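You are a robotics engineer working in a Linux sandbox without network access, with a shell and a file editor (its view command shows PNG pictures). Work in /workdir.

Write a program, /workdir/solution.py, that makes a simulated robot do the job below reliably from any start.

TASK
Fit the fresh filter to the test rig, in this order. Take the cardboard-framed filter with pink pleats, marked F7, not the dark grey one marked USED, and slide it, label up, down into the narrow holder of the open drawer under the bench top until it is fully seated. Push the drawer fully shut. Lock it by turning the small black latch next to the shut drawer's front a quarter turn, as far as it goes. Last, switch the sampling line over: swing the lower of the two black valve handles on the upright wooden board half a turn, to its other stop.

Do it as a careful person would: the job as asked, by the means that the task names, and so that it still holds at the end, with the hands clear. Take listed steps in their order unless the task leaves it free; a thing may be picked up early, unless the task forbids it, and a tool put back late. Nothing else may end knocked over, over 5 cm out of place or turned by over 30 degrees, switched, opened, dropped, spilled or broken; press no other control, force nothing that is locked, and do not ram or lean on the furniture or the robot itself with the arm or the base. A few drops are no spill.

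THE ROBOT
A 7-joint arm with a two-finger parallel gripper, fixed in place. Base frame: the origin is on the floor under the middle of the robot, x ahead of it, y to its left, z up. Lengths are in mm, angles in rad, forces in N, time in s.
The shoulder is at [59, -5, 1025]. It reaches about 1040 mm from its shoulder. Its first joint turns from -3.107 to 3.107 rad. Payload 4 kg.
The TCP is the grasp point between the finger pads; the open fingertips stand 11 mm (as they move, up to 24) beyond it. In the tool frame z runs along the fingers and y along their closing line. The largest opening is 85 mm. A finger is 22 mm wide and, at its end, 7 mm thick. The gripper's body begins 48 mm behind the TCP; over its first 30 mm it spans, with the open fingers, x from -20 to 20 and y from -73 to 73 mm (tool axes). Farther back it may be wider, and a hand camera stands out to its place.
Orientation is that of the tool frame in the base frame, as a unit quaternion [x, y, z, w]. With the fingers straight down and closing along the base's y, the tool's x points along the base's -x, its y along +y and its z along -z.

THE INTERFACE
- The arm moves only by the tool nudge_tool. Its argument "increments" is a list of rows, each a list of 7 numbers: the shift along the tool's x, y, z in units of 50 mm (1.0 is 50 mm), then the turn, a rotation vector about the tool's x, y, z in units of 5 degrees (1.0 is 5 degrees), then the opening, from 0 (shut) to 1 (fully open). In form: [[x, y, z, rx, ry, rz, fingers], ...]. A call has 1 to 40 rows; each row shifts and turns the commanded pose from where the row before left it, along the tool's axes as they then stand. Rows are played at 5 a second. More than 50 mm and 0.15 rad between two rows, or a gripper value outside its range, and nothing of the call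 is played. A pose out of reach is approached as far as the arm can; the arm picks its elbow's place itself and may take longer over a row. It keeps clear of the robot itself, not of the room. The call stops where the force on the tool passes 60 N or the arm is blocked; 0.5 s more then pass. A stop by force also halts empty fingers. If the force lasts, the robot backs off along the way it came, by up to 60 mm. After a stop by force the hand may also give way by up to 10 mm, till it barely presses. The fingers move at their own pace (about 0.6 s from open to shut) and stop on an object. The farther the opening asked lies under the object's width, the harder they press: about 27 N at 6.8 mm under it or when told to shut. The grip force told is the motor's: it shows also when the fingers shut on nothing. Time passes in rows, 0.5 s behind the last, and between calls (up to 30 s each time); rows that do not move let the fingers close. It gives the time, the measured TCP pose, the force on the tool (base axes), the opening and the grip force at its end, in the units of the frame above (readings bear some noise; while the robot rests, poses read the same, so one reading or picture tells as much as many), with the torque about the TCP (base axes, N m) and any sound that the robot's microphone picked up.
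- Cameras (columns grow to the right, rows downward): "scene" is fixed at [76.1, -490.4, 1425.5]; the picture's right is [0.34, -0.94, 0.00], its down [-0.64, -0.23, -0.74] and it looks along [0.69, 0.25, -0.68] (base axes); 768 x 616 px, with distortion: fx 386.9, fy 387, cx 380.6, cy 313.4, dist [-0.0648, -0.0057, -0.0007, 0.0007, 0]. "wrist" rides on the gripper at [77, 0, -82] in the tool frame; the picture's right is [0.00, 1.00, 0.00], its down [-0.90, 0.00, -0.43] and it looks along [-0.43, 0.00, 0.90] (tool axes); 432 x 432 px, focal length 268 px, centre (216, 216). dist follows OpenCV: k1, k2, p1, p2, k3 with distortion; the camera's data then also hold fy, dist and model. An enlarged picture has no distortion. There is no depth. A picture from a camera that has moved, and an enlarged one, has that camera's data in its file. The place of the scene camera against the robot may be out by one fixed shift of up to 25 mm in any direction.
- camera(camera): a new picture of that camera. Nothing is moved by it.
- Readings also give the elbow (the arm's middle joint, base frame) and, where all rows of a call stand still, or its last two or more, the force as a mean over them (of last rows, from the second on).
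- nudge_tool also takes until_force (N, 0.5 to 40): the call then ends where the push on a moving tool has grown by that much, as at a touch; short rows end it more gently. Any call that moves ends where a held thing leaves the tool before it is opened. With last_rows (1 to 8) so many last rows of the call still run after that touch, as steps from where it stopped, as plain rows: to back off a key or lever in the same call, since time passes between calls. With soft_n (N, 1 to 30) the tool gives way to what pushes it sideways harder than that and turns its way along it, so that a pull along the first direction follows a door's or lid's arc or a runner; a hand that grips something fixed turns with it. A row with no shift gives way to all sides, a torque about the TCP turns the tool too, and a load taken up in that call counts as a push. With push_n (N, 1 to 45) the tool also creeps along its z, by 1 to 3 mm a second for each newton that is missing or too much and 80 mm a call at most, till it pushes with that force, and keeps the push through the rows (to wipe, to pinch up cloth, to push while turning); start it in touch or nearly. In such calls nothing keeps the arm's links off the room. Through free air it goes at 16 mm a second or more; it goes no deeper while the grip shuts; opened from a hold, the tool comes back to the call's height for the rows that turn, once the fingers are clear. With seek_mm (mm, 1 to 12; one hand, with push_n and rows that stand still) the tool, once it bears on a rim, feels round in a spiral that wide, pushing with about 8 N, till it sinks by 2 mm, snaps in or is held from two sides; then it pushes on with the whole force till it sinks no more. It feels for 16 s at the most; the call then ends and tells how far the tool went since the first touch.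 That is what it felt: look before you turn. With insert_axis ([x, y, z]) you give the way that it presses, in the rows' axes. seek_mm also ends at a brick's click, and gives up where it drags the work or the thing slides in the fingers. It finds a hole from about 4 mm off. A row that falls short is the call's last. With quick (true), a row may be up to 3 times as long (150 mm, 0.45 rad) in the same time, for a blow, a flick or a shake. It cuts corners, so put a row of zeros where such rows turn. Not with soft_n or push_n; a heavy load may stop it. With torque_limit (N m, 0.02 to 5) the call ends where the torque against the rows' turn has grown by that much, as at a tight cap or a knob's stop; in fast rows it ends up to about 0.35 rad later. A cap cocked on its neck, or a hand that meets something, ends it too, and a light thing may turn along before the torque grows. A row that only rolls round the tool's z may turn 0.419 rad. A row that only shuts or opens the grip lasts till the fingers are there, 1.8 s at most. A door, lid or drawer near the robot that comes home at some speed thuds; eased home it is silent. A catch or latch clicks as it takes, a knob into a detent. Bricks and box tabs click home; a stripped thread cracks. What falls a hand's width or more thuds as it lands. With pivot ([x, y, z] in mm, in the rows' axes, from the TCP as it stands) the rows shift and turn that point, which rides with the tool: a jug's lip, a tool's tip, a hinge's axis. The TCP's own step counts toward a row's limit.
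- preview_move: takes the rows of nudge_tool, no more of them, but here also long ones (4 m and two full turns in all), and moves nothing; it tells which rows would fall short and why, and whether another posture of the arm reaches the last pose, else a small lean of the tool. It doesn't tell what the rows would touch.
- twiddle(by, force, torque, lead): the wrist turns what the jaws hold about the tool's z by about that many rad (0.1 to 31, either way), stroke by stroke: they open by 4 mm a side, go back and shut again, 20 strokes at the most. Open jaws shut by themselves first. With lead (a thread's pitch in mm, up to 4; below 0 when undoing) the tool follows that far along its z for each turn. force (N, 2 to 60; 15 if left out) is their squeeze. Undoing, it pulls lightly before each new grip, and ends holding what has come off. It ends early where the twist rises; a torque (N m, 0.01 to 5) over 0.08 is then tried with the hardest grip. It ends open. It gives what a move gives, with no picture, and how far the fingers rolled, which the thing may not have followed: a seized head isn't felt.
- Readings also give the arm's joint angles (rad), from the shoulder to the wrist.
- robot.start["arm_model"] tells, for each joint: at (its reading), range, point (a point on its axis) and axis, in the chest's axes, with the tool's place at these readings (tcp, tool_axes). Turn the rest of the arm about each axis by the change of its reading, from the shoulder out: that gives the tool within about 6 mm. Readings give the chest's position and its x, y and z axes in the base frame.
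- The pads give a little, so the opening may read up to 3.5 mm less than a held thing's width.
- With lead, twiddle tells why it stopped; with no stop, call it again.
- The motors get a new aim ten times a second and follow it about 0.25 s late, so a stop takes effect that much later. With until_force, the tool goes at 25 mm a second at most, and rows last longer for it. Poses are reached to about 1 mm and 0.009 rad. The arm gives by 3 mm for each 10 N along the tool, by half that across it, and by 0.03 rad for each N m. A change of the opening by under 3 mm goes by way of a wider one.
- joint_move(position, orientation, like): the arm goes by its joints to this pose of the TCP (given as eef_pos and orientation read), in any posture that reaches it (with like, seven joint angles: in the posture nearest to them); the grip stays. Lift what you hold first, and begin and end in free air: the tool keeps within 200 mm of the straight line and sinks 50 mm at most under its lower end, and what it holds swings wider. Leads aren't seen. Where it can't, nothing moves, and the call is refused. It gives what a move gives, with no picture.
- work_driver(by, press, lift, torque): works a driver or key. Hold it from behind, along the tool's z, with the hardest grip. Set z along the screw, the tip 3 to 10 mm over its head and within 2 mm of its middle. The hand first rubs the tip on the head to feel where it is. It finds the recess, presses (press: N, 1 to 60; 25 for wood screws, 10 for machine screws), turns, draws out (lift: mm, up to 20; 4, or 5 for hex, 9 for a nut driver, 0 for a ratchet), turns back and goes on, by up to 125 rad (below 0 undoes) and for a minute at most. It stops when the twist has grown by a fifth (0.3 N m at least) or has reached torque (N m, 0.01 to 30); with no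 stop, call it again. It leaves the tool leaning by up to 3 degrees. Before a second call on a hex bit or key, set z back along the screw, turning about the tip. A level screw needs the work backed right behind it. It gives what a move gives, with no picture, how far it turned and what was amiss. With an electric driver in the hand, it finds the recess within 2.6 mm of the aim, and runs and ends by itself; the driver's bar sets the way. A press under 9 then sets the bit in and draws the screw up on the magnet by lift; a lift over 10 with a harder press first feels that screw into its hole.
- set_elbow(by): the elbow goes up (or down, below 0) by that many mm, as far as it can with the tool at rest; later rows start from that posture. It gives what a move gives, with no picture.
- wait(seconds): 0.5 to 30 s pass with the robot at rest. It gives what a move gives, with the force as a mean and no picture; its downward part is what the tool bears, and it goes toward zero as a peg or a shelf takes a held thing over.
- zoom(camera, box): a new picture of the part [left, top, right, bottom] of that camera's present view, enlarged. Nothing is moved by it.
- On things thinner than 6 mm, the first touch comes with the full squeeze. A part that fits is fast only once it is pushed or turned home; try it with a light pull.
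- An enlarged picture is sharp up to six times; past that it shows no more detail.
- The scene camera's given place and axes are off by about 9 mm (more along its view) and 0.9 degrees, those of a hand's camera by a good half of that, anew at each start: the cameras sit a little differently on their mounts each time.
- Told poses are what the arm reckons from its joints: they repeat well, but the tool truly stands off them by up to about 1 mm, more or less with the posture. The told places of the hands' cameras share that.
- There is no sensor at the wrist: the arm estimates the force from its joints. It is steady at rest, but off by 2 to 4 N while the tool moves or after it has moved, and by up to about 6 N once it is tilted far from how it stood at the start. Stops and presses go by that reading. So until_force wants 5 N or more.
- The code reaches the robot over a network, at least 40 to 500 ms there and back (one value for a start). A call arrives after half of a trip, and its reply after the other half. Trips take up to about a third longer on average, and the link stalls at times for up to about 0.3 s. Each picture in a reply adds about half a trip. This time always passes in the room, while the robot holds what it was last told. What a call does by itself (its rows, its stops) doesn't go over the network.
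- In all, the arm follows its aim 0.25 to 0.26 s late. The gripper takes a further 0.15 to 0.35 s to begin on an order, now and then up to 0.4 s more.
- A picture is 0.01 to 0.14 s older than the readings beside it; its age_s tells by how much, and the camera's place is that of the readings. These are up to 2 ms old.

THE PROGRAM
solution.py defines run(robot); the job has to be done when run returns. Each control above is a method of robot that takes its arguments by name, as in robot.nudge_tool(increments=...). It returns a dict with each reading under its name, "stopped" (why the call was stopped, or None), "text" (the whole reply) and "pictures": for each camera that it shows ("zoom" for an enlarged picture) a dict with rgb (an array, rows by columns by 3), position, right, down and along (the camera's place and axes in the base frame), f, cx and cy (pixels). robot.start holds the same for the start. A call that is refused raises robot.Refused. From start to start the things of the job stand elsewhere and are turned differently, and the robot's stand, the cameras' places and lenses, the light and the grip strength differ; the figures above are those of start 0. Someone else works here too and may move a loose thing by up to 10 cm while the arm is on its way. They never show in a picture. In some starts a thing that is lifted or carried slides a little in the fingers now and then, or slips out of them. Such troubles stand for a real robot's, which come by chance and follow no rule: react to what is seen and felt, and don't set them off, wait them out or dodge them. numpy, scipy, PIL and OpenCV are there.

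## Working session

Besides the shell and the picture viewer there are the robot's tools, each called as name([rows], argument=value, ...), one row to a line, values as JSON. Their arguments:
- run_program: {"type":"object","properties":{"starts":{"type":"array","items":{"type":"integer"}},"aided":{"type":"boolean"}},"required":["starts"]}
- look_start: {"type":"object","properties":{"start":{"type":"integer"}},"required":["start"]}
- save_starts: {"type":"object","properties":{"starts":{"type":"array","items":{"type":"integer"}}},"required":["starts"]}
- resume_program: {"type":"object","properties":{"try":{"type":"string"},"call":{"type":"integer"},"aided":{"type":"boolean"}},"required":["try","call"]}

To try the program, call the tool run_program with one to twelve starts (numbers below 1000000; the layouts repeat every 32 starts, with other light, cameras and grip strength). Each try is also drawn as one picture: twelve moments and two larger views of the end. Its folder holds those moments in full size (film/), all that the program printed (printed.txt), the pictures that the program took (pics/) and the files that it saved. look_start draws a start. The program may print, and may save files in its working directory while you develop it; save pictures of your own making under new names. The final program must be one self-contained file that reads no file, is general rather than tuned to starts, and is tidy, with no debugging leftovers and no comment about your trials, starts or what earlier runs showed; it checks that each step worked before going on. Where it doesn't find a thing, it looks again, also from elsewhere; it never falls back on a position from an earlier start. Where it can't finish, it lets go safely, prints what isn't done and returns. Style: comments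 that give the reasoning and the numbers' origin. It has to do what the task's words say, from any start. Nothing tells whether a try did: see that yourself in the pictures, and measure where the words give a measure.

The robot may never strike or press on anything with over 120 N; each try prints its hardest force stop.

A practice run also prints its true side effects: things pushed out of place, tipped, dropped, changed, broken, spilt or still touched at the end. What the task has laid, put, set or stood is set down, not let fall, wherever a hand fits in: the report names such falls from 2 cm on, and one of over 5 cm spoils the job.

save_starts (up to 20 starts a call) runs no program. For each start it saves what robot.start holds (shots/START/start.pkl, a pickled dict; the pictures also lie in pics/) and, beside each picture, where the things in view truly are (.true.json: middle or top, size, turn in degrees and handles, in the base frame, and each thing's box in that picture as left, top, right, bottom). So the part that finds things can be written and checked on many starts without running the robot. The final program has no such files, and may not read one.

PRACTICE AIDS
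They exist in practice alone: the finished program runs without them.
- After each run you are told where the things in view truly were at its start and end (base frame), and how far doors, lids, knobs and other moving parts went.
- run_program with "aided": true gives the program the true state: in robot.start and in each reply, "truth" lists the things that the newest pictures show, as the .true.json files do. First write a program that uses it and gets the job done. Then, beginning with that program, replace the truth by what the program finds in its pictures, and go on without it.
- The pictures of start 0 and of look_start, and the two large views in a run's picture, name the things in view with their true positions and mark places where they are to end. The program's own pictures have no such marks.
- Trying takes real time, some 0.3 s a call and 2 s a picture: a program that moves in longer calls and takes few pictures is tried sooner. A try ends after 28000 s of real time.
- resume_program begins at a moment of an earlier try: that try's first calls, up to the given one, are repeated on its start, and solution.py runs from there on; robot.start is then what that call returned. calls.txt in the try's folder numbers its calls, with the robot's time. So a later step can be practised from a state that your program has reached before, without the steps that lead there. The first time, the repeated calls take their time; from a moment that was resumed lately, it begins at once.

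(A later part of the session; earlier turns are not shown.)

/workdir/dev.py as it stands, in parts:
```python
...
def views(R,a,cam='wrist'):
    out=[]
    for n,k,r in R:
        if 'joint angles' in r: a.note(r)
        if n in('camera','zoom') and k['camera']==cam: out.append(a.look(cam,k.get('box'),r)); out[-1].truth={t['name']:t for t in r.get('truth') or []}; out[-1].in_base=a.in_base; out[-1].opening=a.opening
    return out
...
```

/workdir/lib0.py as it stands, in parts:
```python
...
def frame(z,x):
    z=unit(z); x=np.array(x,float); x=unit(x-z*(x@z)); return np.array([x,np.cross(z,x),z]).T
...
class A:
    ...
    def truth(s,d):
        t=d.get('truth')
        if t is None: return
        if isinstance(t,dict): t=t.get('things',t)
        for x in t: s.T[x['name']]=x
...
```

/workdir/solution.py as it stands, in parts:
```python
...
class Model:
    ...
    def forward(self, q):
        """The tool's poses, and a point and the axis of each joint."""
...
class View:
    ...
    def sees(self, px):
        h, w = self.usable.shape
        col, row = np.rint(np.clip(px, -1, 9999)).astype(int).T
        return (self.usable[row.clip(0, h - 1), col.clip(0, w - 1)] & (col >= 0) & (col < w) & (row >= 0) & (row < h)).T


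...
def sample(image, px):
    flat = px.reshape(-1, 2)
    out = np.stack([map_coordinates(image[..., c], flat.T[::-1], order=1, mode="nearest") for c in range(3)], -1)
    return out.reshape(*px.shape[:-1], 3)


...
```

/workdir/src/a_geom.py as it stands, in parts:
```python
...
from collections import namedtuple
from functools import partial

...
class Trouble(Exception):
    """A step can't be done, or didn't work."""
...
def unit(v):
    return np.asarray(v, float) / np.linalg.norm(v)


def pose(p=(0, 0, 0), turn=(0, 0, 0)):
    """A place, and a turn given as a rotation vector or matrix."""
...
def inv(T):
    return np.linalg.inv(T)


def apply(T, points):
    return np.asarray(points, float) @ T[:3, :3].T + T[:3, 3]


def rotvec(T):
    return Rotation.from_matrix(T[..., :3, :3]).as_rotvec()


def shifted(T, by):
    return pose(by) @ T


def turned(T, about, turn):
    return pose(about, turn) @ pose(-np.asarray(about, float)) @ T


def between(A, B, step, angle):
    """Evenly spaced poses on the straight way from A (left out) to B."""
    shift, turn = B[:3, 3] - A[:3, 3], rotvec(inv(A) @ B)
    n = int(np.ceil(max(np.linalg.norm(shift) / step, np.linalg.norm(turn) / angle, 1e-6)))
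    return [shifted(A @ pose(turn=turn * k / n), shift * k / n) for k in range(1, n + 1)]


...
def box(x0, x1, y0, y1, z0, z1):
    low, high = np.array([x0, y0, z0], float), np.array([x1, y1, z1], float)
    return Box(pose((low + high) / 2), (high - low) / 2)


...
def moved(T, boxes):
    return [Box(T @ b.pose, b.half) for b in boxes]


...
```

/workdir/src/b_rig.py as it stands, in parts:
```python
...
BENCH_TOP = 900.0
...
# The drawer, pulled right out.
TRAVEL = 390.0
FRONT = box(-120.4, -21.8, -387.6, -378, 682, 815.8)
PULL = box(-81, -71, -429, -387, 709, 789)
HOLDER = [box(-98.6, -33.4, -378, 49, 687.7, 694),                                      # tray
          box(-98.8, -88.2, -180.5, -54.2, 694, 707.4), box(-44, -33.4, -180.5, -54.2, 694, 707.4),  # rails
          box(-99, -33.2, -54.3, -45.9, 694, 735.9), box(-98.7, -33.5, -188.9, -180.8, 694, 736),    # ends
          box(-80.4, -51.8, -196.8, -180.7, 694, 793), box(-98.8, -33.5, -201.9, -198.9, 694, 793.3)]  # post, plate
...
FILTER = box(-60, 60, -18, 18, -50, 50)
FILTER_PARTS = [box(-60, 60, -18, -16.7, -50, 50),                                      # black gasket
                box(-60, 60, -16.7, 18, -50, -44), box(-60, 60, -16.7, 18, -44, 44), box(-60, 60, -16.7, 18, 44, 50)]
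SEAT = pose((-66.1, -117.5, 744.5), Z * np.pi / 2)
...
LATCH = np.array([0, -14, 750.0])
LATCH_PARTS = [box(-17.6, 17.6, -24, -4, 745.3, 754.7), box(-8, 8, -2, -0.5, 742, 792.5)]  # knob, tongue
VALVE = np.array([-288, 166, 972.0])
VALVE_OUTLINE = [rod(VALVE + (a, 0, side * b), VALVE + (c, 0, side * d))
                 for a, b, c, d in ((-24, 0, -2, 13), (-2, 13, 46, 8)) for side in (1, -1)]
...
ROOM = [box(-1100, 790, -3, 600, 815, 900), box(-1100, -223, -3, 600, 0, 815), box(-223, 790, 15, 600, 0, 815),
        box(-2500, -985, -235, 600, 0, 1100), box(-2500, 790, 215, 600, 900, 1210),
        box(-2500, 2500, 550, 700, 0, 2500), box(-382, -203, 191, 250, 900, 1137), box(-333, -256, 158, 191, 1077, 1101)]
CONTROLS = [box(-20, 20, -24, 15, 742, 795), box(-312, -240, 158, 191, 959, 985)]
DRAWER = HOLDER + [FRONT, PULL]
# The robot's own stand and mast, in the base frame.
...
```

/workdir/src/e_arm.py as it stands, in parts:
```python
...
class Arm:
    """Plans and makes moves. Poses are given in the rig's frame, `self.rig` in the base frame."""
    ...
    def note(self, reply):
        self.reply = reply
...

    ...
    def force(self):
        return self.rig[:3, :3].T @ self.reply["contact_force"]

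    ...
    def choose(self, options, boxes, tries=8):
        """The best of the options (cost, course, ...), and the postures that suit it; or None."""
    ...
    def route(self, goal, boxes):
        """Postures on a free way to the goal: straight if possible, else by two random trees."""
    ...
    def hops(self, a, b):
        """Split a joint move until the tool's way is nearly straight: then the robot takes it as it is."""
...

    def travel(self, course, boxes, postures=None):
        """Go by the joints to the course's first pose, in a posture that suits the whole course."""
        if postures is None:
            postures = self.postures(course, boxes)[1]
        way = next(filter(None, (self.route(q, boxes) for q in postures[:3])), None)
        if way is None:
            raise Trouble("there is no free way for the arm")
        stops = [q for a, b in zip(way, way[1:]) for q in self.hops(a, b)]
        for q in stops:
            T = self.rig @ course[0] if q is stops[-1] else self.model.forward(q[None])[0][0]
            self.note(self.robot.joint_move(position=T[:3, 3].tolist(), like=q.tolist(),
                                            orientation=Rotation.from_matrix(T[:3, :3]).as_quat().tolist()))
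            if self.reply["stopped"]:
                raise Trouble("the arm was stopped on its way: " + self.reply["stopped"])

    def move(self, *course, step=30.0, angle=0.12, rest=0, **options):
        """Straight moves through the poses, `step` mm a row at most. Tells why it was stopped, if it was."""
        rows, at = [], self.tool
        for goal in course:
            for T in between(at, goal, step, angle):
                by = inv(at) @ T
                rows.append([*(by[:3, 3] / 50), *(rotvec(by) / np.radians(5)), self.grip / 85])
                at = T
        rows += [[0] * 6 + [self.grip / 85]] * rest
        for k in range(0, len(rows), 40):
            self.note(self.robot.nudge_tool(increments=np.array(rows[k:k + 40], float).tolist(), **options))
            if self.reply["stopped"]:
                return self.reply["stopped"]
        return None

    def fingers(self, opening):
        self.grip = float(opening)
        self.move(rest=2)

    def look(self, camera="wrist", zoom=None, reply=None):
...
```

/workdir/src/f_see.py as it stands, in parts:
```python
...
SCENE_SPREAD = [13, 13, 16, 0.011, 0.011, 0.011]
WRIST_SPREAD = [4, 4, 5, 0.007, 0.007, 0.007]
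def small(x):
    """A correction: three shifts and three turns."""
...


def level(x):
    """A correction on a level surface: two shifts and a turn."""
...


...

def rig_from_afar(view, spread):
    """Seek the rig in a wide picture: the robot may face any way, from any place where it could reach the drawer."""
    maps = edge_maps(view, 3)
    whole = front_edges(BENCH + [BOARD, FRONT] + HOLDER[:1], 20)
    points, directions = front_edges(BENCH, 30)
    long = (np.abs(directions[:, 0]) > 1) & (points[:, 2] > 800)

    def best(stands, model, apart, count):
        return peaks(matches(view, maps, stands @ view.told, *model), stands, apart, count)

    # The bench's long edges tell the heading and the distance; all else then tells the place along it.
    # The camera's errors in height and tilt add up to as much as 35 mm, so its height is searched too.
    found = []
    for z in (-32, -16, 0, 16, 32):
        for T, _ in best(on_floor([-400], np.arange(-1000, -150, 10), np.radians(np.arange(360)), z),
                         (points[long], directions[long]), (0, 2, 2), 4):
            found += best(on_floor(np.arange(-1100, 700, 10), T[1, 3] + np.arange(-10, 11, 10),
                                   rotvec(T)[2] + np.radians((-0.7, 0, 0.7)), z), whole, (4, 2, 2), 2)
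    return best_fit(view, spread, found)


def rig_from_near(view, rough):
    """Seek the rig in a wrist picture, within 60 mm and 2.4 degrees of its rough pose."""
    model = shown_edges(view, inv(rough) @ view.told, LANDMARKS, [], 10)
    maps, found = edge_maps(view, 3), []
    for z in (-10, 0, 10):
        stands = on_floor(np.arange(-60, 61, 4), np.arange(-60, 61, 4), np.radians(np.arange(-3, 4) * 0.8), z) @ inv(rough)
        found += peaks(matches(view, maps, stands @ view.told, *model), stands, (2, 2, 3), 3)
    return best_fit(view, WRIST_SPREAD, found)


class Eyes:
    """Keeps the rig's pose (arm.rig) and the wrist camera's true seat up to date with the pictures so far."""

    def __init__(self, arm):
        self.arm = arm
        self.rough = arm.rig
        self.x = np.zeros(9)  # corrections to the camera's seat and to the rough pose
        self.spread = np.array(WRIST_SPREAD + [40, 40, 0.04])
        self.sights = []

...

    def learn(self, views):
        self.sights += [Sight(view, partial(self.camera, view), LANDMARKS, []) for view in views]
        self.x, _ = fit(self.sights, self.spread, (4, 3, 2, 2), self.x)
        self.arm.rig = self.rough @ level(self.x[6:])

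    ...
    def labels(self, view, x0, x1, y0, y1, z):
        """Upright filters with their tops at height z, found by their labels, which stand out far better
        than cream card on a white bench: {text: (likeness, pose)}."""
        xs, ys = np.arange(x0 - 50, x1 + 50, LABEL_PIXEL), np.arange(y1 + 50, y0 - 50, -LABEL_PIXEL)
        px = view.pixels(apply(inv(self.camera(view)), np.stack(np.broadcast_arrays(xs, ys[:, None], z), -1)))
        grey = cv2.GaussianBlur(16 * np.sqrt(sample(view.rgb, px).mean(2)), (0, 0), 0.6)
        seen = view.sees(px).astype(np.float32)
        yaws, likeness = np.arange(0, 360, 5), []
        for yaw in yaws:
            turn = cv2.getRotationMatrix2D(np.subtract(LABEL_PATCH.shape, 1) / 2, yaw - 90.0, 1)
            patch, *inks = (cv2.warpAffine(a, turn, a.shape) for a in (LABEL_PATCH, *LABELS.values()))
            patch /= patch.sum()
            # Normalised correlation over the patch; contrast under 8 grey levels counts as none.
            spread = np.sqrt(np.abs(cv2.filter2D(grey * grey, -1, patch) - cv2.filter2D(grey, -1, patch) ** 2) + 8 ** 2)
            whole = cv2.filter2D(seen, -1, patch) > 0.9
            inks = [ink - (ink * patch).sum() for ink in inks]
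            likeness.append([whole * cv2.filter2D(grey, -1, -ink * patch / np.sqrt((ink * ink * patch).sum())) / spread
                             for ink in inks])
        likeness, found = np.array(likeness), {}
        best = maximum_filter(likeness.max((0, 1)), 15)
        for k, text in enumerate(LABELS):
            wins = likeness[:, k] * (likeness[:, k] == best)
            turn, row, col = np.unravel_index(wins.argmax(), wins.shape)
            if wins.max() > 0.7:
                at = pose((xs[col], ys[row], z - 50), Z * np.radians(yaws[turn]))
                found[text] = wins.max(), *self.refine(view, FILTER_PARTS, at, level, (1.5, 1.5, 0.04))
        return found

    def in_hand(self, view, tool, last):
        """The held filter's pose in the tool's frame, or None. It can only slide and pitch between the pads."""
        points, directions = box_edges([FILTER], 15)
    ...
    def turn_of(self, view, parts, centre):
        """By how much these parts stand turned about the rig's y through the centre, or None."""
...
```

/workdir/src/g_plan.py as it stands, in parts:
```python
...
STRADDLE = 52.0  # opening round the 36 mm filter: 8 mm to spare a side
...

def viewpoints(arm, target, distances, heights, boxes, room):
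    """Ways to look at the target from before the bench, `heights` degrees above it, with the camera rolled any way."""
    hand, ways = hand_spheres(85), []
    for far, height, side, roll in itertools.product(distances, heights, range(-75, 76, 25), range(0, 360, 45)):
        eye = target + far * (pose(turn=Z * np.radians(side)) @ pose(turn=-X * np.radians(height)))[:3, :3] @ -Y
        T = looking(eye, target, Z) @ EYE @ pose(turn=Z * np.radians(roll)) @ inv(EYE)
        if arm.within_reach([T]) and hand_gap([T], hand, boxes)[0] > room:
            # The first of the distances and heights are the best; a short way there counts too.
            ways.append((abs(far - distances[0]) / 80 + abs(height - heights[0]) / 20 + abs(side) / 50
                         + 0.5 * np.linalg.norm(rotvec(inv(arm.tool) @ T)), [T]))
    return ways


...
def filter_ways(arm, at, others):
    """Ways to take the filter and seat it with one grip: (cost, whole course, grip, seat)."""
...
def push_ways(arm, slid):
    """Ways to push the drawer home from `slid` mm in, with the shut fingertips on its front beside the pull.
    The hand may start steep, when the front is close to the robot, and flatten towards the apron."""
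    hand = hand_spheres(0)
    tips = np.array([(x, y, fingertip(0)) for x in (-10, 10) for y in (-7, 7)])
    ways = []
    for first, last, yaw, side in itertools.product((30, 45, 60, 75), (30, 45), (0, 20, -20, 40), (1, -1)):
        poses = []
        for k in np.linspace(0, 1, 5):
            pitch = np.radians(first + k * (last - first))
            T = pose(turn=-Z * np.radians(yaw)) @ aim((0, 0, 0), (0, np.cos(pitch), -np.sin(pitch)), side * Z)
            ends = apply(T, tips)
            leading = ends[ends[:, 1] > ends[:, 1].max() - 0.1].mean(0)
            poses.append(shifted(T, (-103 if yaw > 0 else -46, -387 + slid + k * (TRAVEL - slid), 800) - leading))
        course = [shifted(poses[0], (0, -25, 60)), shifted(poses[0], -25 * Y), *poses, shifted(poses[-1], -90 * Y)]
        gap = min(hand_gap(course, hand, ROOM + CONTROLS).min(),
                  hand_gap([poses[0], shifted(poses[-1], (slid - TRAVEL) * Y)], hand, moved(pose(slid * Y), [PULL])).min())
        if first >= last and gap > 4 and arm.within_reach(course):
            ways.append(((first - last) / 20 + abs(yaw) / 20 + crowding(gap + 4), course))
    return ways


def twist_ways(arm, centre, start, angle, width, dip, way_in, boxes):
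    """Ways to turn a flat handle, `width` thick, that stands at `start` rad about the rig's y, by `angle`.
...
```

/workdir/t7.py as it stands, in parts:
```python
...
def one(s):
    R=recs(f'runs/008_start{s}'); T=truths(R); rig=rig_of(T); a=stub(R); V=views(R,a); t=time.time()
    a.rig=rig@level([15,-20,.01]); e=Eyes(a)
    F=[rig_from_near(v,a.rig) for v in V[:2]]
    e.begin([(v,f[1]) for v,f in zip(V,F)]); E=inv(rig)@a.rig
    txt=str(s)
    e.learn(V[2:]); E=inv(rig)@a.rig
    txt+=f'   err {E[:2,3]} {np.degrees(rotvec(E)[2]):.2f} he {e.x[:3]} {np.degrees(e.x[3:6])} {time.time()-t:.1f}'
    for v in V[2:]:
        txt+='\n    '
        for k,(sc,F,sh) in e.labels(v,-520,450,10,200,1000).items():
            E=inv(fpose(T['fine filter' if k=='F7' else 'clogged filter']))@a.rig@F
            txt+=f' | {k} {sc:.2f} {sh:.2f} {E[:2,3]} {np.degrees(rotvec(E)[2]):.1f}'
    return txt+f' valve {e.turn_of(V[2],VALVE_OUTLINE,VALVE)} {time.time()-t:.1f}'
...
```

```bash
cd /workdir && python3 - <<'E'
s=open('src/f_see.py').read()
s=s.replace('''        grey = cv2.GaussianBlur(16 * np.sqrt(sample(view.rgb, px).mean(2)), (0, 0), 0.6)
        seen = view.sees(px).astype(np.float32)
''','''        grey, seen = 16 * np.sqrt(sample(view.rgb, px).mean(2)), view.sees(px).astype(np.float32)
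        # What the fingers hide takes the brightness around it.
        around = cv2.blur(grey * seen, (21, 21)) / (cv2.blur(seen, (21, 21)) + 1e-3)
        grey = cv2.GaussianBlur(np.where(seen, grey, around), (0, 0), 0.6)
''').replace("patch) > 0.9\n","patch) > 0.8\n")
i=s.index("            if wins.max() > 0.7:");j=s.index("        return found\n\n    def in_hand")
s=s[:i]+'''            at = pose((xs[col], ys[row], z - 50), Z * np.radians(yaws[turn]))
            at, share = self.refine(view, FILTER_PARTS, at, level, (1.5, 1.5, 0.04))
            # A label scores 0.83 or more; dark clutter may reach 0.8, but has no filter's edges round it.
            if wins.max() > 0.79 and share > 0.35:
                found[text] = at
'''+s[j:]
s=s.replace("than cream card on a white bench: {text: (likeness, pose)}.","than cream card on a white bench: {text: pose}.")
open('src/f_see.py','w').write(s)

s=open('src/e_arm.py').read()
i=s.index('    def travel(');j=s.index('    def fingers(')
s=s[:i]+'''    def travel(self, way, goal):
        """Go by the joints through these postures; the last is for the tool's pose `goal`."""
        stops = [q for a, b in zip(way, way[1:]) for q in self.hops(a, b)]
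        for q in stops:
            T = self.rig @ goal if q is stops[-1] else self.model.forward(q[None])[0][0]
            self.note(self.robot.joint_move(position=T[:3, 3].tolist(), like=q.tolist(),
                                            orientation=Rotation.from_matrix(T[:3, :3]).as_quat().tolist()))
            if self.reply["stopped"]:
                raise Trouble("the arm was stopped on its way: " + self.reply["stopped"])

    def go(self, options, boxes, passed=()):
        """Travel to the start of the best of the options, in a posture that suits its whole course, and give
        that option; None if there is none. The course may touch the `passed` boxes, the way there may not."""
        for _ in range(5):
            best = self.choose(options, boxes)
            if best is None:
                return None
            option, postures = best
            way = next(filter(None, (self.route(q, boxes + list(passed)) for q in postures[:2])), None)
            if way:
                with suppress(self.robot.Refused):
                    self.travel(way, option[1][0])
                    return option
            options = [other for other in options if other is not option]
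        return None

    def move(self, *course, step=30.0, angle=0.12, rest=0, **options):
        """Straight moves through the poses, `step` mm a row at most. Tells why it was stopped, if it was."""
        rows, at = [], self.tool
        for goal in course:
            for T in between(at, goal, step, angle):
                by = inv(at) @ T
                rows.append([*(by[:3, 3] / 50), *(rotvec(by) / np.radians(5)), self.grip / 85])
                at = T
        rows += [[0] * 6 + [self.grip / 85]] * rest
        self.heard = ""
        for k in range(0, len(rows), 40):
            self.note(self.robot.nudge_tool(increments=np.array(rows[k:k + 40], float).tolist(), **options))
            self.heard += self.reply.get("heard") or ""
            if self.reply["stopped"]:
                return self.reply["stopped"]
        return None

    def glide(self, *course, **options):
        """A move that should meet nothing."""
        stopped = self.move(*course, **options)
        if stopped or apart(self.tool, course[-1]) > 8:
            raise Trouble("a move didn't get there: " + (stopped or "it is out of reach"))

'''+s[j:]
open('src/e_arm.py','w').write(s)

s=open('src/a_geom.py').read()
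s=s.replace("from functools","from contextlib import suppress\nfrom functools")
s=s.replace('''def between(''','''def apart(A, B):
    """How far two poses differ, in mm; a turn counts as it moves a point 60 mm out, a filter's end."""
    return np.linalg.norm((A - B)[:3, 3]) + 60 * np.linalg.norm(rotvec(inv(A) @ B))


def between(''')
open('src/a_geom.py','w').write(s)

s=open('src/g_plan.py').read()
s=s.replace('''def viewpoints(arm, target, distances, heights, boxes, room):
    """Ways to look at the target from before the bench, `heights` degrees above it, with the camera rolled any way."""''','''def viewpoints(arm, target, distances, heights, boxes, room, askew=0.0):
    """Ways to look at the target from before the bench, `heights` degrees above it, with the camera rolled
    any way. `askew` is the cost of a roll that puts the fingers beside the target, not under or over it."""''')
s=s.replace("+ 0.5 * np.linalg.norm(rotvec(inv(arm.tool) @ T)), [T]))","+ askew * (roll % 180 > 0) + 0.5 * np.linalg.norm(rotvec(inv(arm.tool) @ T)), [T]))")
s=s.replace("target + far *","np.array(target) + far *")
s=s.replace("-387 + slid","FRONT_Y + slid")
open('src/g_plan.py','w').write(s)
s=open('src/b_rig.py').read()
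s=s.replace("TRAVEL = 390.0\nFRONT = box(-120.4, -21.8, -387.6,","TRAVEL = 390.0\nFRONT_Y = -387.6\nFRONT = box(-120.4, -21.8, FRONT_Y,")
open('src/b_rig.py','w').write(s)
E
cat > src/h_job.py <<'E'

# ---------------------------------------------------------------- the job

class Lost(Trouble):
    """The filter isn't in the fingers."""


class Job:
    def __init__(self, robot):
        self.arm = Arm(robot)
        self.eyes = None
        self.drawer = DRAWER
        self.others = [box(-520, 450, -5, 200, 900, 1000)]  # the other filter; until it is seen, all its places
        self.held = None  # the filter's pose in the tool's frame

    @property
    def things(self):
        return ROOM + CONTROLS + self.drawer + self.others

    def find_rig(self):
        """Roughly from afar, then to a millimetre from two close views. They differ in roll by a quarter
        turn or more, which tells an error in the wrist camera's seat from one in the rig's place."""
        arm = self.arm
        view = arm.look("scene", reply=arm.robot.start)
        for camera in ("scene", "wrist", "scene", None):
            rough, _, (points, share) = rig_from_afar(view, WRIST_SPREAD if view.on_hand else SCENE_SPREAD)
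            if points * share > 250 and share > 0.55:
                break
            if camera is None:
                raise Trouble("the test rig isn't to be seen")
            # Up is free even in an unknown room; it clears the scene camera's view and widens the hand's.
            arm.move(shifted(arm.tool, 80 * Z))
            view = arm.look(camera)
        arm.rig, pairs, tried = rough, [], []
        while len(pairs) < 2:
            ways = [way for way in viewpoints(arm, SEAT[:3, 3], (340, 420, 280), (62, 77, 50), self.things, 70)
                    if all(apart(way[1][0], T) > 80 for T in tried)
                    and all(unit(way[1][0][:2, 1]) @ unit(camera[:2, 0]) < 0.1 for _, camera in pairs)]
            if len(tried) == 5 or not arm.go(ways, self.things):
                raise Trouble("the drawer's holder isn't to be seen")
            tried.append(arm.tool)
            view = arm.look()
            rig, camera, (points, share) = rig_from_near(view, arm.rig)
            if points > 300 and share > 0.6:
                arm.rig = rig
                pairs.append((view, camera))
        self.eyes = Eyes(arm, pairs)

    def look_at_bench(self, x):
        """A view of the bench top around x, or None if the arm can't get one."""
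        arm = self.arm
        arm.fingers(85)
        if arm.go(viewpoints(arm, (x, 100, 950), (400, 480), (50, 62, 38), self.things, 50, 1.5), self.things, [ANY_FILTER]):
            return arm.look()
        return None

    def note_filters(self, view):
        """Keep track of the used filter, and give the fresh one's pose if it is in the view."""
        found = self.eyes.labels(view, -560, 480, 10, 210, BENCH_TOP + 100)
        if "USED" in found:
            self.others = moved(found["USED"], [FILTER])
        return found.get("F7")

    def find_filter(self):
        """Look along the bench, from more places while either filter is missing."""
        at = None
        for x in (-200, 100, -60, -380, 280):
            view = self.look_at_bench(x)
            if view:
                self.eyes.learn([view])
                seen = self.note_filters(view)
                at = at if seen is None else seen
            if at is not None and self.others[0] is not ANY_FILTER:
                return at
        if at is None:
            raise Trouble("no filter marked F7 stands on the bench")
        self.others = []
        return at

    def measure_hold(self):
        """See how the filter sits in the fingers now."""
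        arm = self.arm
        held = self.eyes.in_hand(arm.look(), arm.tool, self.held) if 30 < arm.opening < 42 else None
        if held is None:
            raise Lost("the filter slipped out of the fingers")
        self.held = held

    def carry(self, *places, **options):
        """Take the held filter through these poses of its own."""
        try:
            self.arm.glide(*(T @ inv(self.held) for T in places), **options)
        except Trouble:
            self.measure_hold()
            raise

    def take_filter(self):
        """Pick up the fresh filter, and give the rest of its way to the seat, as poses of the filter."""
        arm, at = self.arm, None
        for _ in range(8):
            if at is None:
                at = self.find_filter()
            arm.fingers(STRADDLE)
            way = arm.go(filter_ways(arm, at, self.others), self.things, moved(at, [FILTER]))
            if way is None:
                raise Trouble("the arm has no way to take the filter to the holder")
            # Things may have been moved meanwhile: go on only if they stand as was planned for.
            planned, others = at, self.others
            at = self.note_filters(arm.look())
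            if at is not None and apart(at, planned) < 4 and all(apart(a.pose, b.pose) < 10 for a, b in zip(others, self.others)):
                break
        else:
            raise Trouble("the filter wouldn't stay where it was seen")
        _, course, grip, _ = way
        ready, astride, shut, lifted = (at @ inv(planned) @ T for T in course[:4])
        arm.glide(astride, shut, step=15)
        arm.fingers(0)
        self.held = inv(grip)
        if not 30 < arm.opening < 42:
            arm.fingers(STRADDLE)
            arm.glide(astride, ready)
            raise Lost("the fingers missed the filter")
        arm.move(lifted, step=10)
        self.measure_hold()
        return [T @ inv(grip) for T in course[4:]]

    def seat_filter(self, places):
        arm = self.arm
        *way, high, beside, over, seat = places
        self.carry(*way, high)
        self.measure_hold()
        self.carry(beside, step=20)
        # The holder leaves 3 mm all round. If the filter stops on its rim, try again a little aside.
        for aside in ((0, 0), (0, 0), (2.5, 0), (-2.5, 0), (0, 2.5), (0, -2.5)):
            goal = shifted(over, (*aside, 0))
            for _ in range(4):
                self.measure_hold()
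                if apart(arm.tool @ self.held, goal) < 1.2:
                    break
                self.carry(goal, step=10)
            arm.move(shifted(arm.tool, (seat[2, 3] - goal[2, 3] - 6) * Z), step=4, until_force=8)
            self.measure_hold()
            corners = apply(arm.tool @ self.held, [(-60, 0, -50), (60, 0, -50)])
            if corners[:, 2].max() < seat[2, 3] - 50 + 4:
                return
            arm.move(shifted(arm.tool, (goal[2, 3] - 50 - corners[:, 2].min()) * Z), step=10)
        raise Trouble("the filter won't go down into the holder")

    def release(self):
        arm = self.arm
        arm.fingers(STRADDLE)
        self.held = None
        arm.glide(shifted(arm.tool, 60 * Z), shifted(arm.tool, 120 * Z), step=20)

    def fit_filter(self):
        arm = self.arm
        for tries_left in (3, 2, 1, 0):
            try:
                self.seat_filter(self.take_filter())
                break
            except Lost:
                self.release()
                if not tries_left:
                    raise
        self.release()
        self.drawer = DRAWER + moved(SEAT, [FILTER])
        at = self.eyes.labels(arm.look(), -76, -56, -130, -105, SEAT[2, 3] + 50).get("F7")
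        if at is None:
            raise Trouble("the filter doesn't show in the holder")

    def shut_drawer(self):
        arm = self.arm
        arm.fingers(0)
        way = arm.go(push_ways(arm, 0), ROOM + CONTROLS + self.others, self.drawer)
        if way is None:
            raise Trouble("the arm has no way to push the drawer")
        _, before, *push, home, back = way[1]
        arm.glide(before, step=20)
        # The runners take about 5 N; much more means that something is caught.
        arm.move(*push, shifted(home, -15 * Y), step=12, until_force=20)
        if not arm.reply["stopped"]:
            arm.move(shifted(home, 10 * Y), step=2, until_force=15)
        short = (home - arm.tool)[1, 3]
        arm.glide(shifted(arm.tool, (back - home)[:3, 3]))
        shut = pose(TRAVEL * Y)
        at, share = self.eyes.refine(arm.look(), [FRONT], shut, lambda x: pose(x), (1, 5, 1), ROOM[:1])
        self.drawer = moved(shut, [FRONT, PULL])
        if short > 5:
            raise Trouble("the drawer stopped %.0f mm short" % short)

    def twist(self, name, centre, parts, start, angle, width, dip, way_in, boxes):
        """Pinch a handle, turn it to its stop, let go, and see where it stands."""
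        arm = self.arm
        arm.fingers(width + 14)
        way = arm.go(twist_ways(arm, centre, start, angle, width, dip, way_in, boxes), boxes, self.things)
        if way is None:
            raise Trouble("the arm has no way to turn the " + name)
        far, near, *arc, off, away = way[1]
        arm.glide(near, step=20)
        arm.glide(arc[0], step=8, until_force=15)
        arm.fingers(0)
        if abs(arm.opening - width) > 5:
            raise Trouble("the fingers missed the " + name)
        arm.move(*arc[1:-1])
        axis = rotvec(arc[-1] @ inv(arc[-2]))
        arm.move(turned(arc[-1], centre, 0.2 * unit(axis)), angle=0.03, torque_limit=0.6)
        arm.fingers(width + 14)
        arm.glide(shifted(arm.tool, (off - arc[-1])[:3, 3]), step=10)
        arm.glide(away)
        return self.eyes.turn_of(arm.look(), parts, centre)

    def lock_drawer(self):
        self.twist("latch", LATCH, LATCH_PARTS, 0, -np.pi / 2, 10, 0, [(0, -75, 0), (0, -35, 0)], ROOM + self.drawer)

    def switch_valve(self):
        view = self.look_at_bench(-200)
        self.note_filters(view)
        self.eyes.turn_of(view, VALVE_OUTLINE, VALVE)
        self.twist("valve", VALVE, VALVE_OUTLINE, 0, np.pi, 26, 0.08, [(0, -36, 70), (0, -30, 0)], ROOM + self.others)


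def run(robot):
    job = Job(robot)
    job.find_rig()
    job.fit_filter()
    job.shut_drawer()
    job.lock_drawer()
    job.switch_valve()
E
python3 - <<'E'
s=open('/workdir/src/h_job.py').read()
s=s.replace("self.others = [box(-520, 450, -5, 200, 900, 1000)]  # the other filter; until it is seen, all its places","self.others = [ANY_FILTER]  # the used filter; until it is seen, all its places")
open('/workdir/src/h_job.py','w').write(s)
s=open('/workdir/src/b_rig.py').read()
s=s.replace("DRAWER = HOLDER","ANY_FILTER = box(-560, 480, -5, 210, 900, 1000)  # wherever one may stand on the bench\nDRAWER = HOLDER")
open('/workdir/src/b_rig.py','w').write(s)
s=open('/workdir/src/f_see.py').read()
i=s.index('    def __init__(self, arm):');j=s.index('    def learn(')
s=s[:i]+'''    def __init__(self, arm, pairs):
        """The pairs are (view, the camera's pose as that view alone tells it)."""
        self.arm = arm
        self.rough = arm.rig
        self.spread = np.array(WRIST_SPREAD + [40, 40, 0.04])
        self.sights = []

        def misfit(x):
            errors = [inv(alone) @ self.camera(view, x) for view, alone in pairs]
            return np.concatenate([x / self.spread] + [[*E[:3, 3], *(300 * rotvec(E))] for E in errors])

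        # Corrections to the camera's seat (six) and to the rig's rough pose (three).
        self.x = least_squares(misfit, np.zeros(9), x_scale=self.spread).x
        self.learn([view for view, _ in pairs])

    def camera(self, view, x=None):
        """Where the picture was taken from, in the rig's frame."""
        x = self.x if x is None else x
        return inv(self.rough @ level(x[6:])) @ view.told @ small(x)

'''+s[j:]
open('/workdir/src/f_see.py','w').write(s)
E
cat > trace.py <<'E'

# ---- development only: records and a log
import pickle, traceback
np.set_printoptions(precision=1, suppress=True, linewidth=250)
_log = open('log.txt', 'w', buffering=1)
def L(*a): print(*a, file=_log)
def P(T): return None if T is None else '%s r%s' % (T[:3, 3], np.degrees(rotvec(T)))
class Rec:
    def __init__(s, robot):
        s.robot = robot; s.start = robot.start; s.Refused = robot.Refused; s.f = open('rec.pkl', 'wb'); pickle.dump(('start', {}, robot.start), s.f); s.n = 0; s.truth = {}
    def __getattr__(s, n):
        def call(**k):
            try: r = getattr(s.robot, n)(**k)
            except s.Refused as e: L('REFUSED', n, e); raise
            s.n += 1; pickle.dump((n, k, r), s.f); s.f.flush(); a = _J[0].arm
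            if 'eef_pos' in r and n not in ('camera', 'zoom'):
                L('  #%d' % s.n, n[:5], len(k.get('increments', '')), 't%.0f' % r['time_s'], apply(inv(a.rig), r['eef_pos']), 'F', a.rig[:3, :3].T @ r['contact_force'], 'op', r['opening'], r.get('heard') or '', (r['stopped'] or '')[:70])
            else: L('  #%d' % s.n, n)
            s.truth = {t['name']: t for t in r.get('truth') or []}
            return r
        return call
_J = []
def wrap(owner, name, say):
    f = owner[name] if isinstance(owner, dict) else getattr(owner, name)
    def g(*a, **k):
        r = f(*a, **k); L(name, say(r, *a)); return r
    if isinstance(owner, dict): owner[name] = g
    else: setattr(owner, name, g)
def TF(a):
    F = a.robot.truth.get('fine filter')
    return F and (inv(a.rig) @ pose(F['centre'], Z * np.radians(F['yaw'] + 90)))
def tf(a): return 'TRUE %s tilt %s' % (P(TF(a)), a.robot.truth['fine filter'].get('tilt')) if 'fine filter' in a.robot.truth else ''
wrap(globals(), 'rig_from_afar', lambda r, *a: (P(r[0]), r[2] * [1, 100]))
wrap(globals(), 'rig_from_near', lambda r, *a: (P(r[0]), r[2] * [1, 100]))
wrap(Eyes, 'learn', lambda r, e, *a: (P(e.arm.rig), P(small(e.x))))
wrap(Eyes, 'labels', lambda r, e, *a: '%s %s' % ({k: P(v) for k, v in r.items()}, tf(e.arm)))
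wrap(Eyes, 'in_hand', lambda r, e, v, tool, last: 'None' if r is None else 'moved %s at %s %s' % (P(inv(last) @ r), P(tool @ r), tf(e.arm)))
wrap(Eyes, 'turn_of', lambda r, *a: r and round(np.degrees(r), 1))
_refine = Eyes.refine
def refine(e, view, parts, at, *a):
    r = _refine(e, view, parts, at, *a); L('      refine', P(inv(at) @ r[0]), round(r[1], 2)) if len(parts) != 4 else None; e.share = r[1]; return r
Eyes.refine = refine
wrap(Arm, 'go', lambda r, a, w, *x: '%d ways; %s q %s' % (len(w), r and 'cost %.1f %s' % (r[0], P(r[2]) if len(r) > 2 else ''), np.round(a.q, 2).tolist()))
_init = Job.__init__
def init(j, robot): _J.append(j); _init(j, robot)
Job.__init__ = init
_run = run
def run(robot):
    try: _run(Rec(robot))
    except Exception as e: L(traceback.format_exc()); print('EXC', repr(e)[:200])
E
cat > build.sh <<'E'
#!/bin/bash
cd /workdir; if [ "$1" = dev ]; then cat src/*.py trace.py > solution.py; else cat src/*.py > solution.py; fi; python3 -m py_compile solution.py
E
chmod +x build.sh; mv trace.py trace_dev.txt; sed -i 's/trace.py/trace_dev.txt/' build.sh; ./build.sh dev
```

```text
(no output)
```

run_program(starts=[1,2,3], aided=true)

```text
start 1: the program ran to its end; ended at 425 s after 54 calls; force stops 0; side effects: none; picture: runs/009_start1/film.png
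truly, at the start (base frame, mm): fine filter middle [666.0, 318.0, 950.0], turned -66.0 degrees; holder in the filter drawer top [541.0, 188.0, 695.0], turned -45.0 degrees; filter drawer middle [470.0, 119.0, 717.0], slid to 390.0 (shut 0.0, open 390.0); drawer latch middle [663.0, 216.0, 755.0], turned to 90.0 degrees (shut 0.0, open 90.0); lower sample valve middle [594.0, 541.0, 972.0], turned to -90.0 degrees (shut -90.0, open 90.0); upper pressure valve middle [582.0, 553.0, 1089.0], turned to 90.0 degrees (shut -90.0, open 90.0); valve board middle [617.0, 583.0, 1018.0], turned -45.0 degrees; clogged filter middle [764.0, 254.0, 950.0], turned -45.0 degrees
truly, at the end (base frame, mm): fine filter middle [666.0, 318.0, 950.0], turned -66.0 degrees; holder in the filter drawer top [541.0, 188.0, 695.0], turned -45.0 degrees; filter drawer middle [470.0, 119.0, 717.0], slid to 390.0 (shut 0.0, open 390.0); drawer latch middle [663.0, 216.0, 755.0], turned to 90.0 degrees (shut 0.0, open 90.0); lower sample valve middle [594.0, 541.0, 972.0], turned to -90.0 degrees (shut -90.0, open 90.0); clogged filter middle [764.0, 254.0, 950.0], turned -45.0 degrees; downstream pressure tube middle [815.0, 419.0, 1099.0]; downstream sample tube middle [847.0, 382.0, 1041.0]; upper pressure valve middle [582.0, 553.0, 1089.0], turned to 90.0 degrees (shut -90.0, open 90.0); downstream earth lead middle [761.0, 537.0, 995.0]; downstream earth clip middle [897.0, 426.0, 995.0], turned -45.0 degrees; valve board middle [617.0, 583.0, 1018.0], turned -45.0 degrees; downstream probe carriage middle [942.0, 369.0, 997.0], slid to -0.0 (shut -20.0, open 40.0); downstream clamp knob middle [971.0, 319.0, 1011.0], turned to 0.0 degrees (shut 0.0, open 180.0); downstream probe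 stand middle [943.0, 425.0, 1025.0], turned -45.0 degrees; diluter tube middle [705.0, 667.0, 1004.0]
truly, parts that move: filter drawer slides from 0 (shut) to 390 (open) mm: 390 at the start, 390 to 390 on the way, 390 at the end; drawer latch turns from 0 (shut) to 90 (open) degrees: 90 at the start, 90 to 90 on the way, 90 at the end; lower sample valve turns from -90 (shut) to 90 (open) degrees: -90 at the start, -90 to -90 on the way, -90 at the end; upper pressure valve turns from -90 (shut) to 90 (open) degrees: 90 at the start, 90 to 90 on the way, 90 at the end; downstream clamp knob turns from 0 (shut) to 180 (open) degrees: 0 at the start, 0 to 0 on the way, 0 at the end; downstream probe carriage slides from -20 (shut) to 40 (open) mm: -0 at the start, -0 to -0 on the way, -0 at the end
EXC Trouble("the filter wouldn't stay where it was seen")

start 2: the program ran to its end; ended at 30 s after 12 calls; force stops 0; side effects: none; picture: runs/009_start2/film.png
truly, at the start (base frame, mm): fine filter middle [810.0, 61.0, 950.0], turned 47.0 degrees; holder in the filter drawer top [612.0, -95.0, 695.0], turned -45.0 degrees; filter drawer middle [541.0, -164.0, 717.0], slid to 390.0 (shut 0.0, open 390.0); drawer latch middle [733.0, -67.0, 755.0], turned to 90.0 degrees (shut 0.0, open 90.0); lower sample valve middle [665.0, 258.0, 972.0], turned to -90.0 degrees (shut -90.0, open 90.0); upper pressure valve middle [653.0, 270.0, 1089.0], turned to 90.0 degrees (shut -90.0, open 90.0); valve board middle [688.0, 301.0, 1018.0], turned -45.0 degrees; board earth clip middle [631.0, 364.0, 946.0], turned -45.0 degrees; upstream pressure tube middle [510.0, 505.0, 1090.0]; upstream sample tube middle [589.0, 469.0, 1074.0]
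truly, at the end (base frame, mm): fine filter middle [810.0, 61.0, 950.0], turned 47.0 degrees; filter drawer middle [541.0, -164.0, 717.0], slid to 390.0 (shut 0.0, open 390.0); drawer latch middle [733.0, -67.0, 755.0], turned to 90.0 degrees (shut 0.0, open 90.0); clogged filter middle [925.0, -118.0, 950.0], turned -45.0 degrees; downstream pressure tube middle [886.0, 137.0, 1099.0]; downstream sample tube middle [918.0, 99.0, 1041.0]; upper pressure valve middle [653.0, 270.0, 1089.0], turned to 90.0 degrees (shut -90.0, open 90.0); downstream clamp knob middle [1042.0, 36.0, 1011.0], turned to 0.0 degrees (shut 0.0, open 180.0); downstream probe carriage middle [1013.0, 86.0, 997.0], slid to -0.0 (shut -20.0, open 40.0); downstream earth clip middle [968.0, 144.0, 995.0], turned -45.0 degrees; downstream earth lead middle [831.0, 255.0, 995.0]
truly, parts that move: filter drawer slides from 0 (shut) to 390 (open) mm: 390 at the start, 390 to 390 on the way, 390 at the end; drawer latch turns from 0 (shut) to 90 (open) degrees: 90 at the start, 90 to 90 on the way, 90 at the end; lower sample valve turns from -90 (shut) to 90 (open) degrees: -90 at the start, -90 to -90 on the way, -90 at the end; upper pressure valve turns from -90 (shut) to 90 (open) degrees: 90 at the start, 90 to 90 on the way, 90 at the end; downstream clamp knob turns from 0 (shut) to 180 (open) degrees: 0 at the start, 0 to 0 on the way, 0 at the end; downstream probe carriage slides from -20 (shut) to 40 (open) mm: -0 at the start, -0 to -0 on the way, -0 at the end
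EXC Trouble('the arm has no way to take the filter to the holder')

start 3: the program ran to its end; ended at 155 s after 69 calls; force stops 0; side effects: none; picture: runs/009_start3/film.png
truly, at the start (base frame, mm): fine filter middle [277.0, 681.0, 950.0], turned -11.0 degrees; holder in the filter drawer top [400.0, 465.0, 695.0], turned 0.0 degrees; filter drawer middle [399.0, 367.0, 717.0], slid to 390.0 (shut 0.0, open 390.0); drawer latch middle [466.0, 571.0, 755.0], turned to 90.0 degrees (shut 0.0, open 90.0); lower sample valve middle [188.0, 753.0, 972.0], turned to -90.0 degrees (shut -90.0, open 90.0)
truly, at the end (base frame, mm): filter drawer middle [399.0, 757.0, 717.0], slid to -0.0 (shut 0.0, open 390.0); drawer latch middle [461.0, 571.0, 750.0], turned to 0.0 degrees (shut 0.0, open 90.0); lower sample valve middle [170.0, 753.0, 972.0], turned to 90.0 degrees (shut -90.0, open 90.0); upper pressure valve middle [172.0, 753.0, 1089.0], turned to 90.0 degrees (shut -90.0, open 90.0); valve board middle [176.0, 799.0, 1018.0], turned 0.0 degrees; downstream earth lead middle [309.0, 868.0, 995.0]; clogged filter middle [391.0, 670.0, 950.0], turned 0.0 degrees; upstream sample tube middle [-14.0, 848.0, 1074.0]; board earth lead middle [-3.0, 853.0, 914.0]; downstream pressure tube middle [431.0, 822.0, 1099.0]; upstream clamp knob middle [-60.0, 858.0, 1006.0], turned to -0.0 degrees (shut 0.0, open 180.0); upstream pressure tube middle [-95.0, 819.0, 1090.0]; valve earth lead middle [33.0, 971.0, 1000.0]; downstream sample tube middle [480.0, 819.0, 1041.0]; upstream probe carriage middle [-113.0, 870.0, 993.0], slid to -0.0 (shut -20.0, open 40.0); downstream earth clip middle [483.0, 886.0, 995.0], turned 0.0 degrees
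truly, parts that move: filter drawer slides from 0 (shut) to 390 (open) mm: 390 at the start, -0 to 390 on the way, -0 at the end; drawer latch turns from 0 (shut) to 90 (open) degrees: 90 at the start, -0 to 90 on the way, 0 at the end; lower sample valve turns from -90 (shut) to 90 (open) degrees: -90 at the start, -90 to 90 on the way, 90 at the end; upper pressure valve turns from -90 (shut) to 90 (open) degrees: 90 at the start, 90 to 90 on the way, 90 at the end; downstream probe carriage slides from -20 (shut) to 40 (open) mm: -0 at the start, -0 to -0 on the way, -0 at the end; downstream clamp knob turns from 0 (shut) to 180 (open) degrees: 0 at the start, 0 to 0 on the way, 0 at the end; upstream clamp knob turns from 0 (shut) to 180 (open) degrees: 0 at the start, 0 to 0 on the way, -0 at the end; upstream probe carriage slides from -20 (shut) to 40 (open) mm: -0 at the start, -0 to -0 on the way, -0 at the end
```

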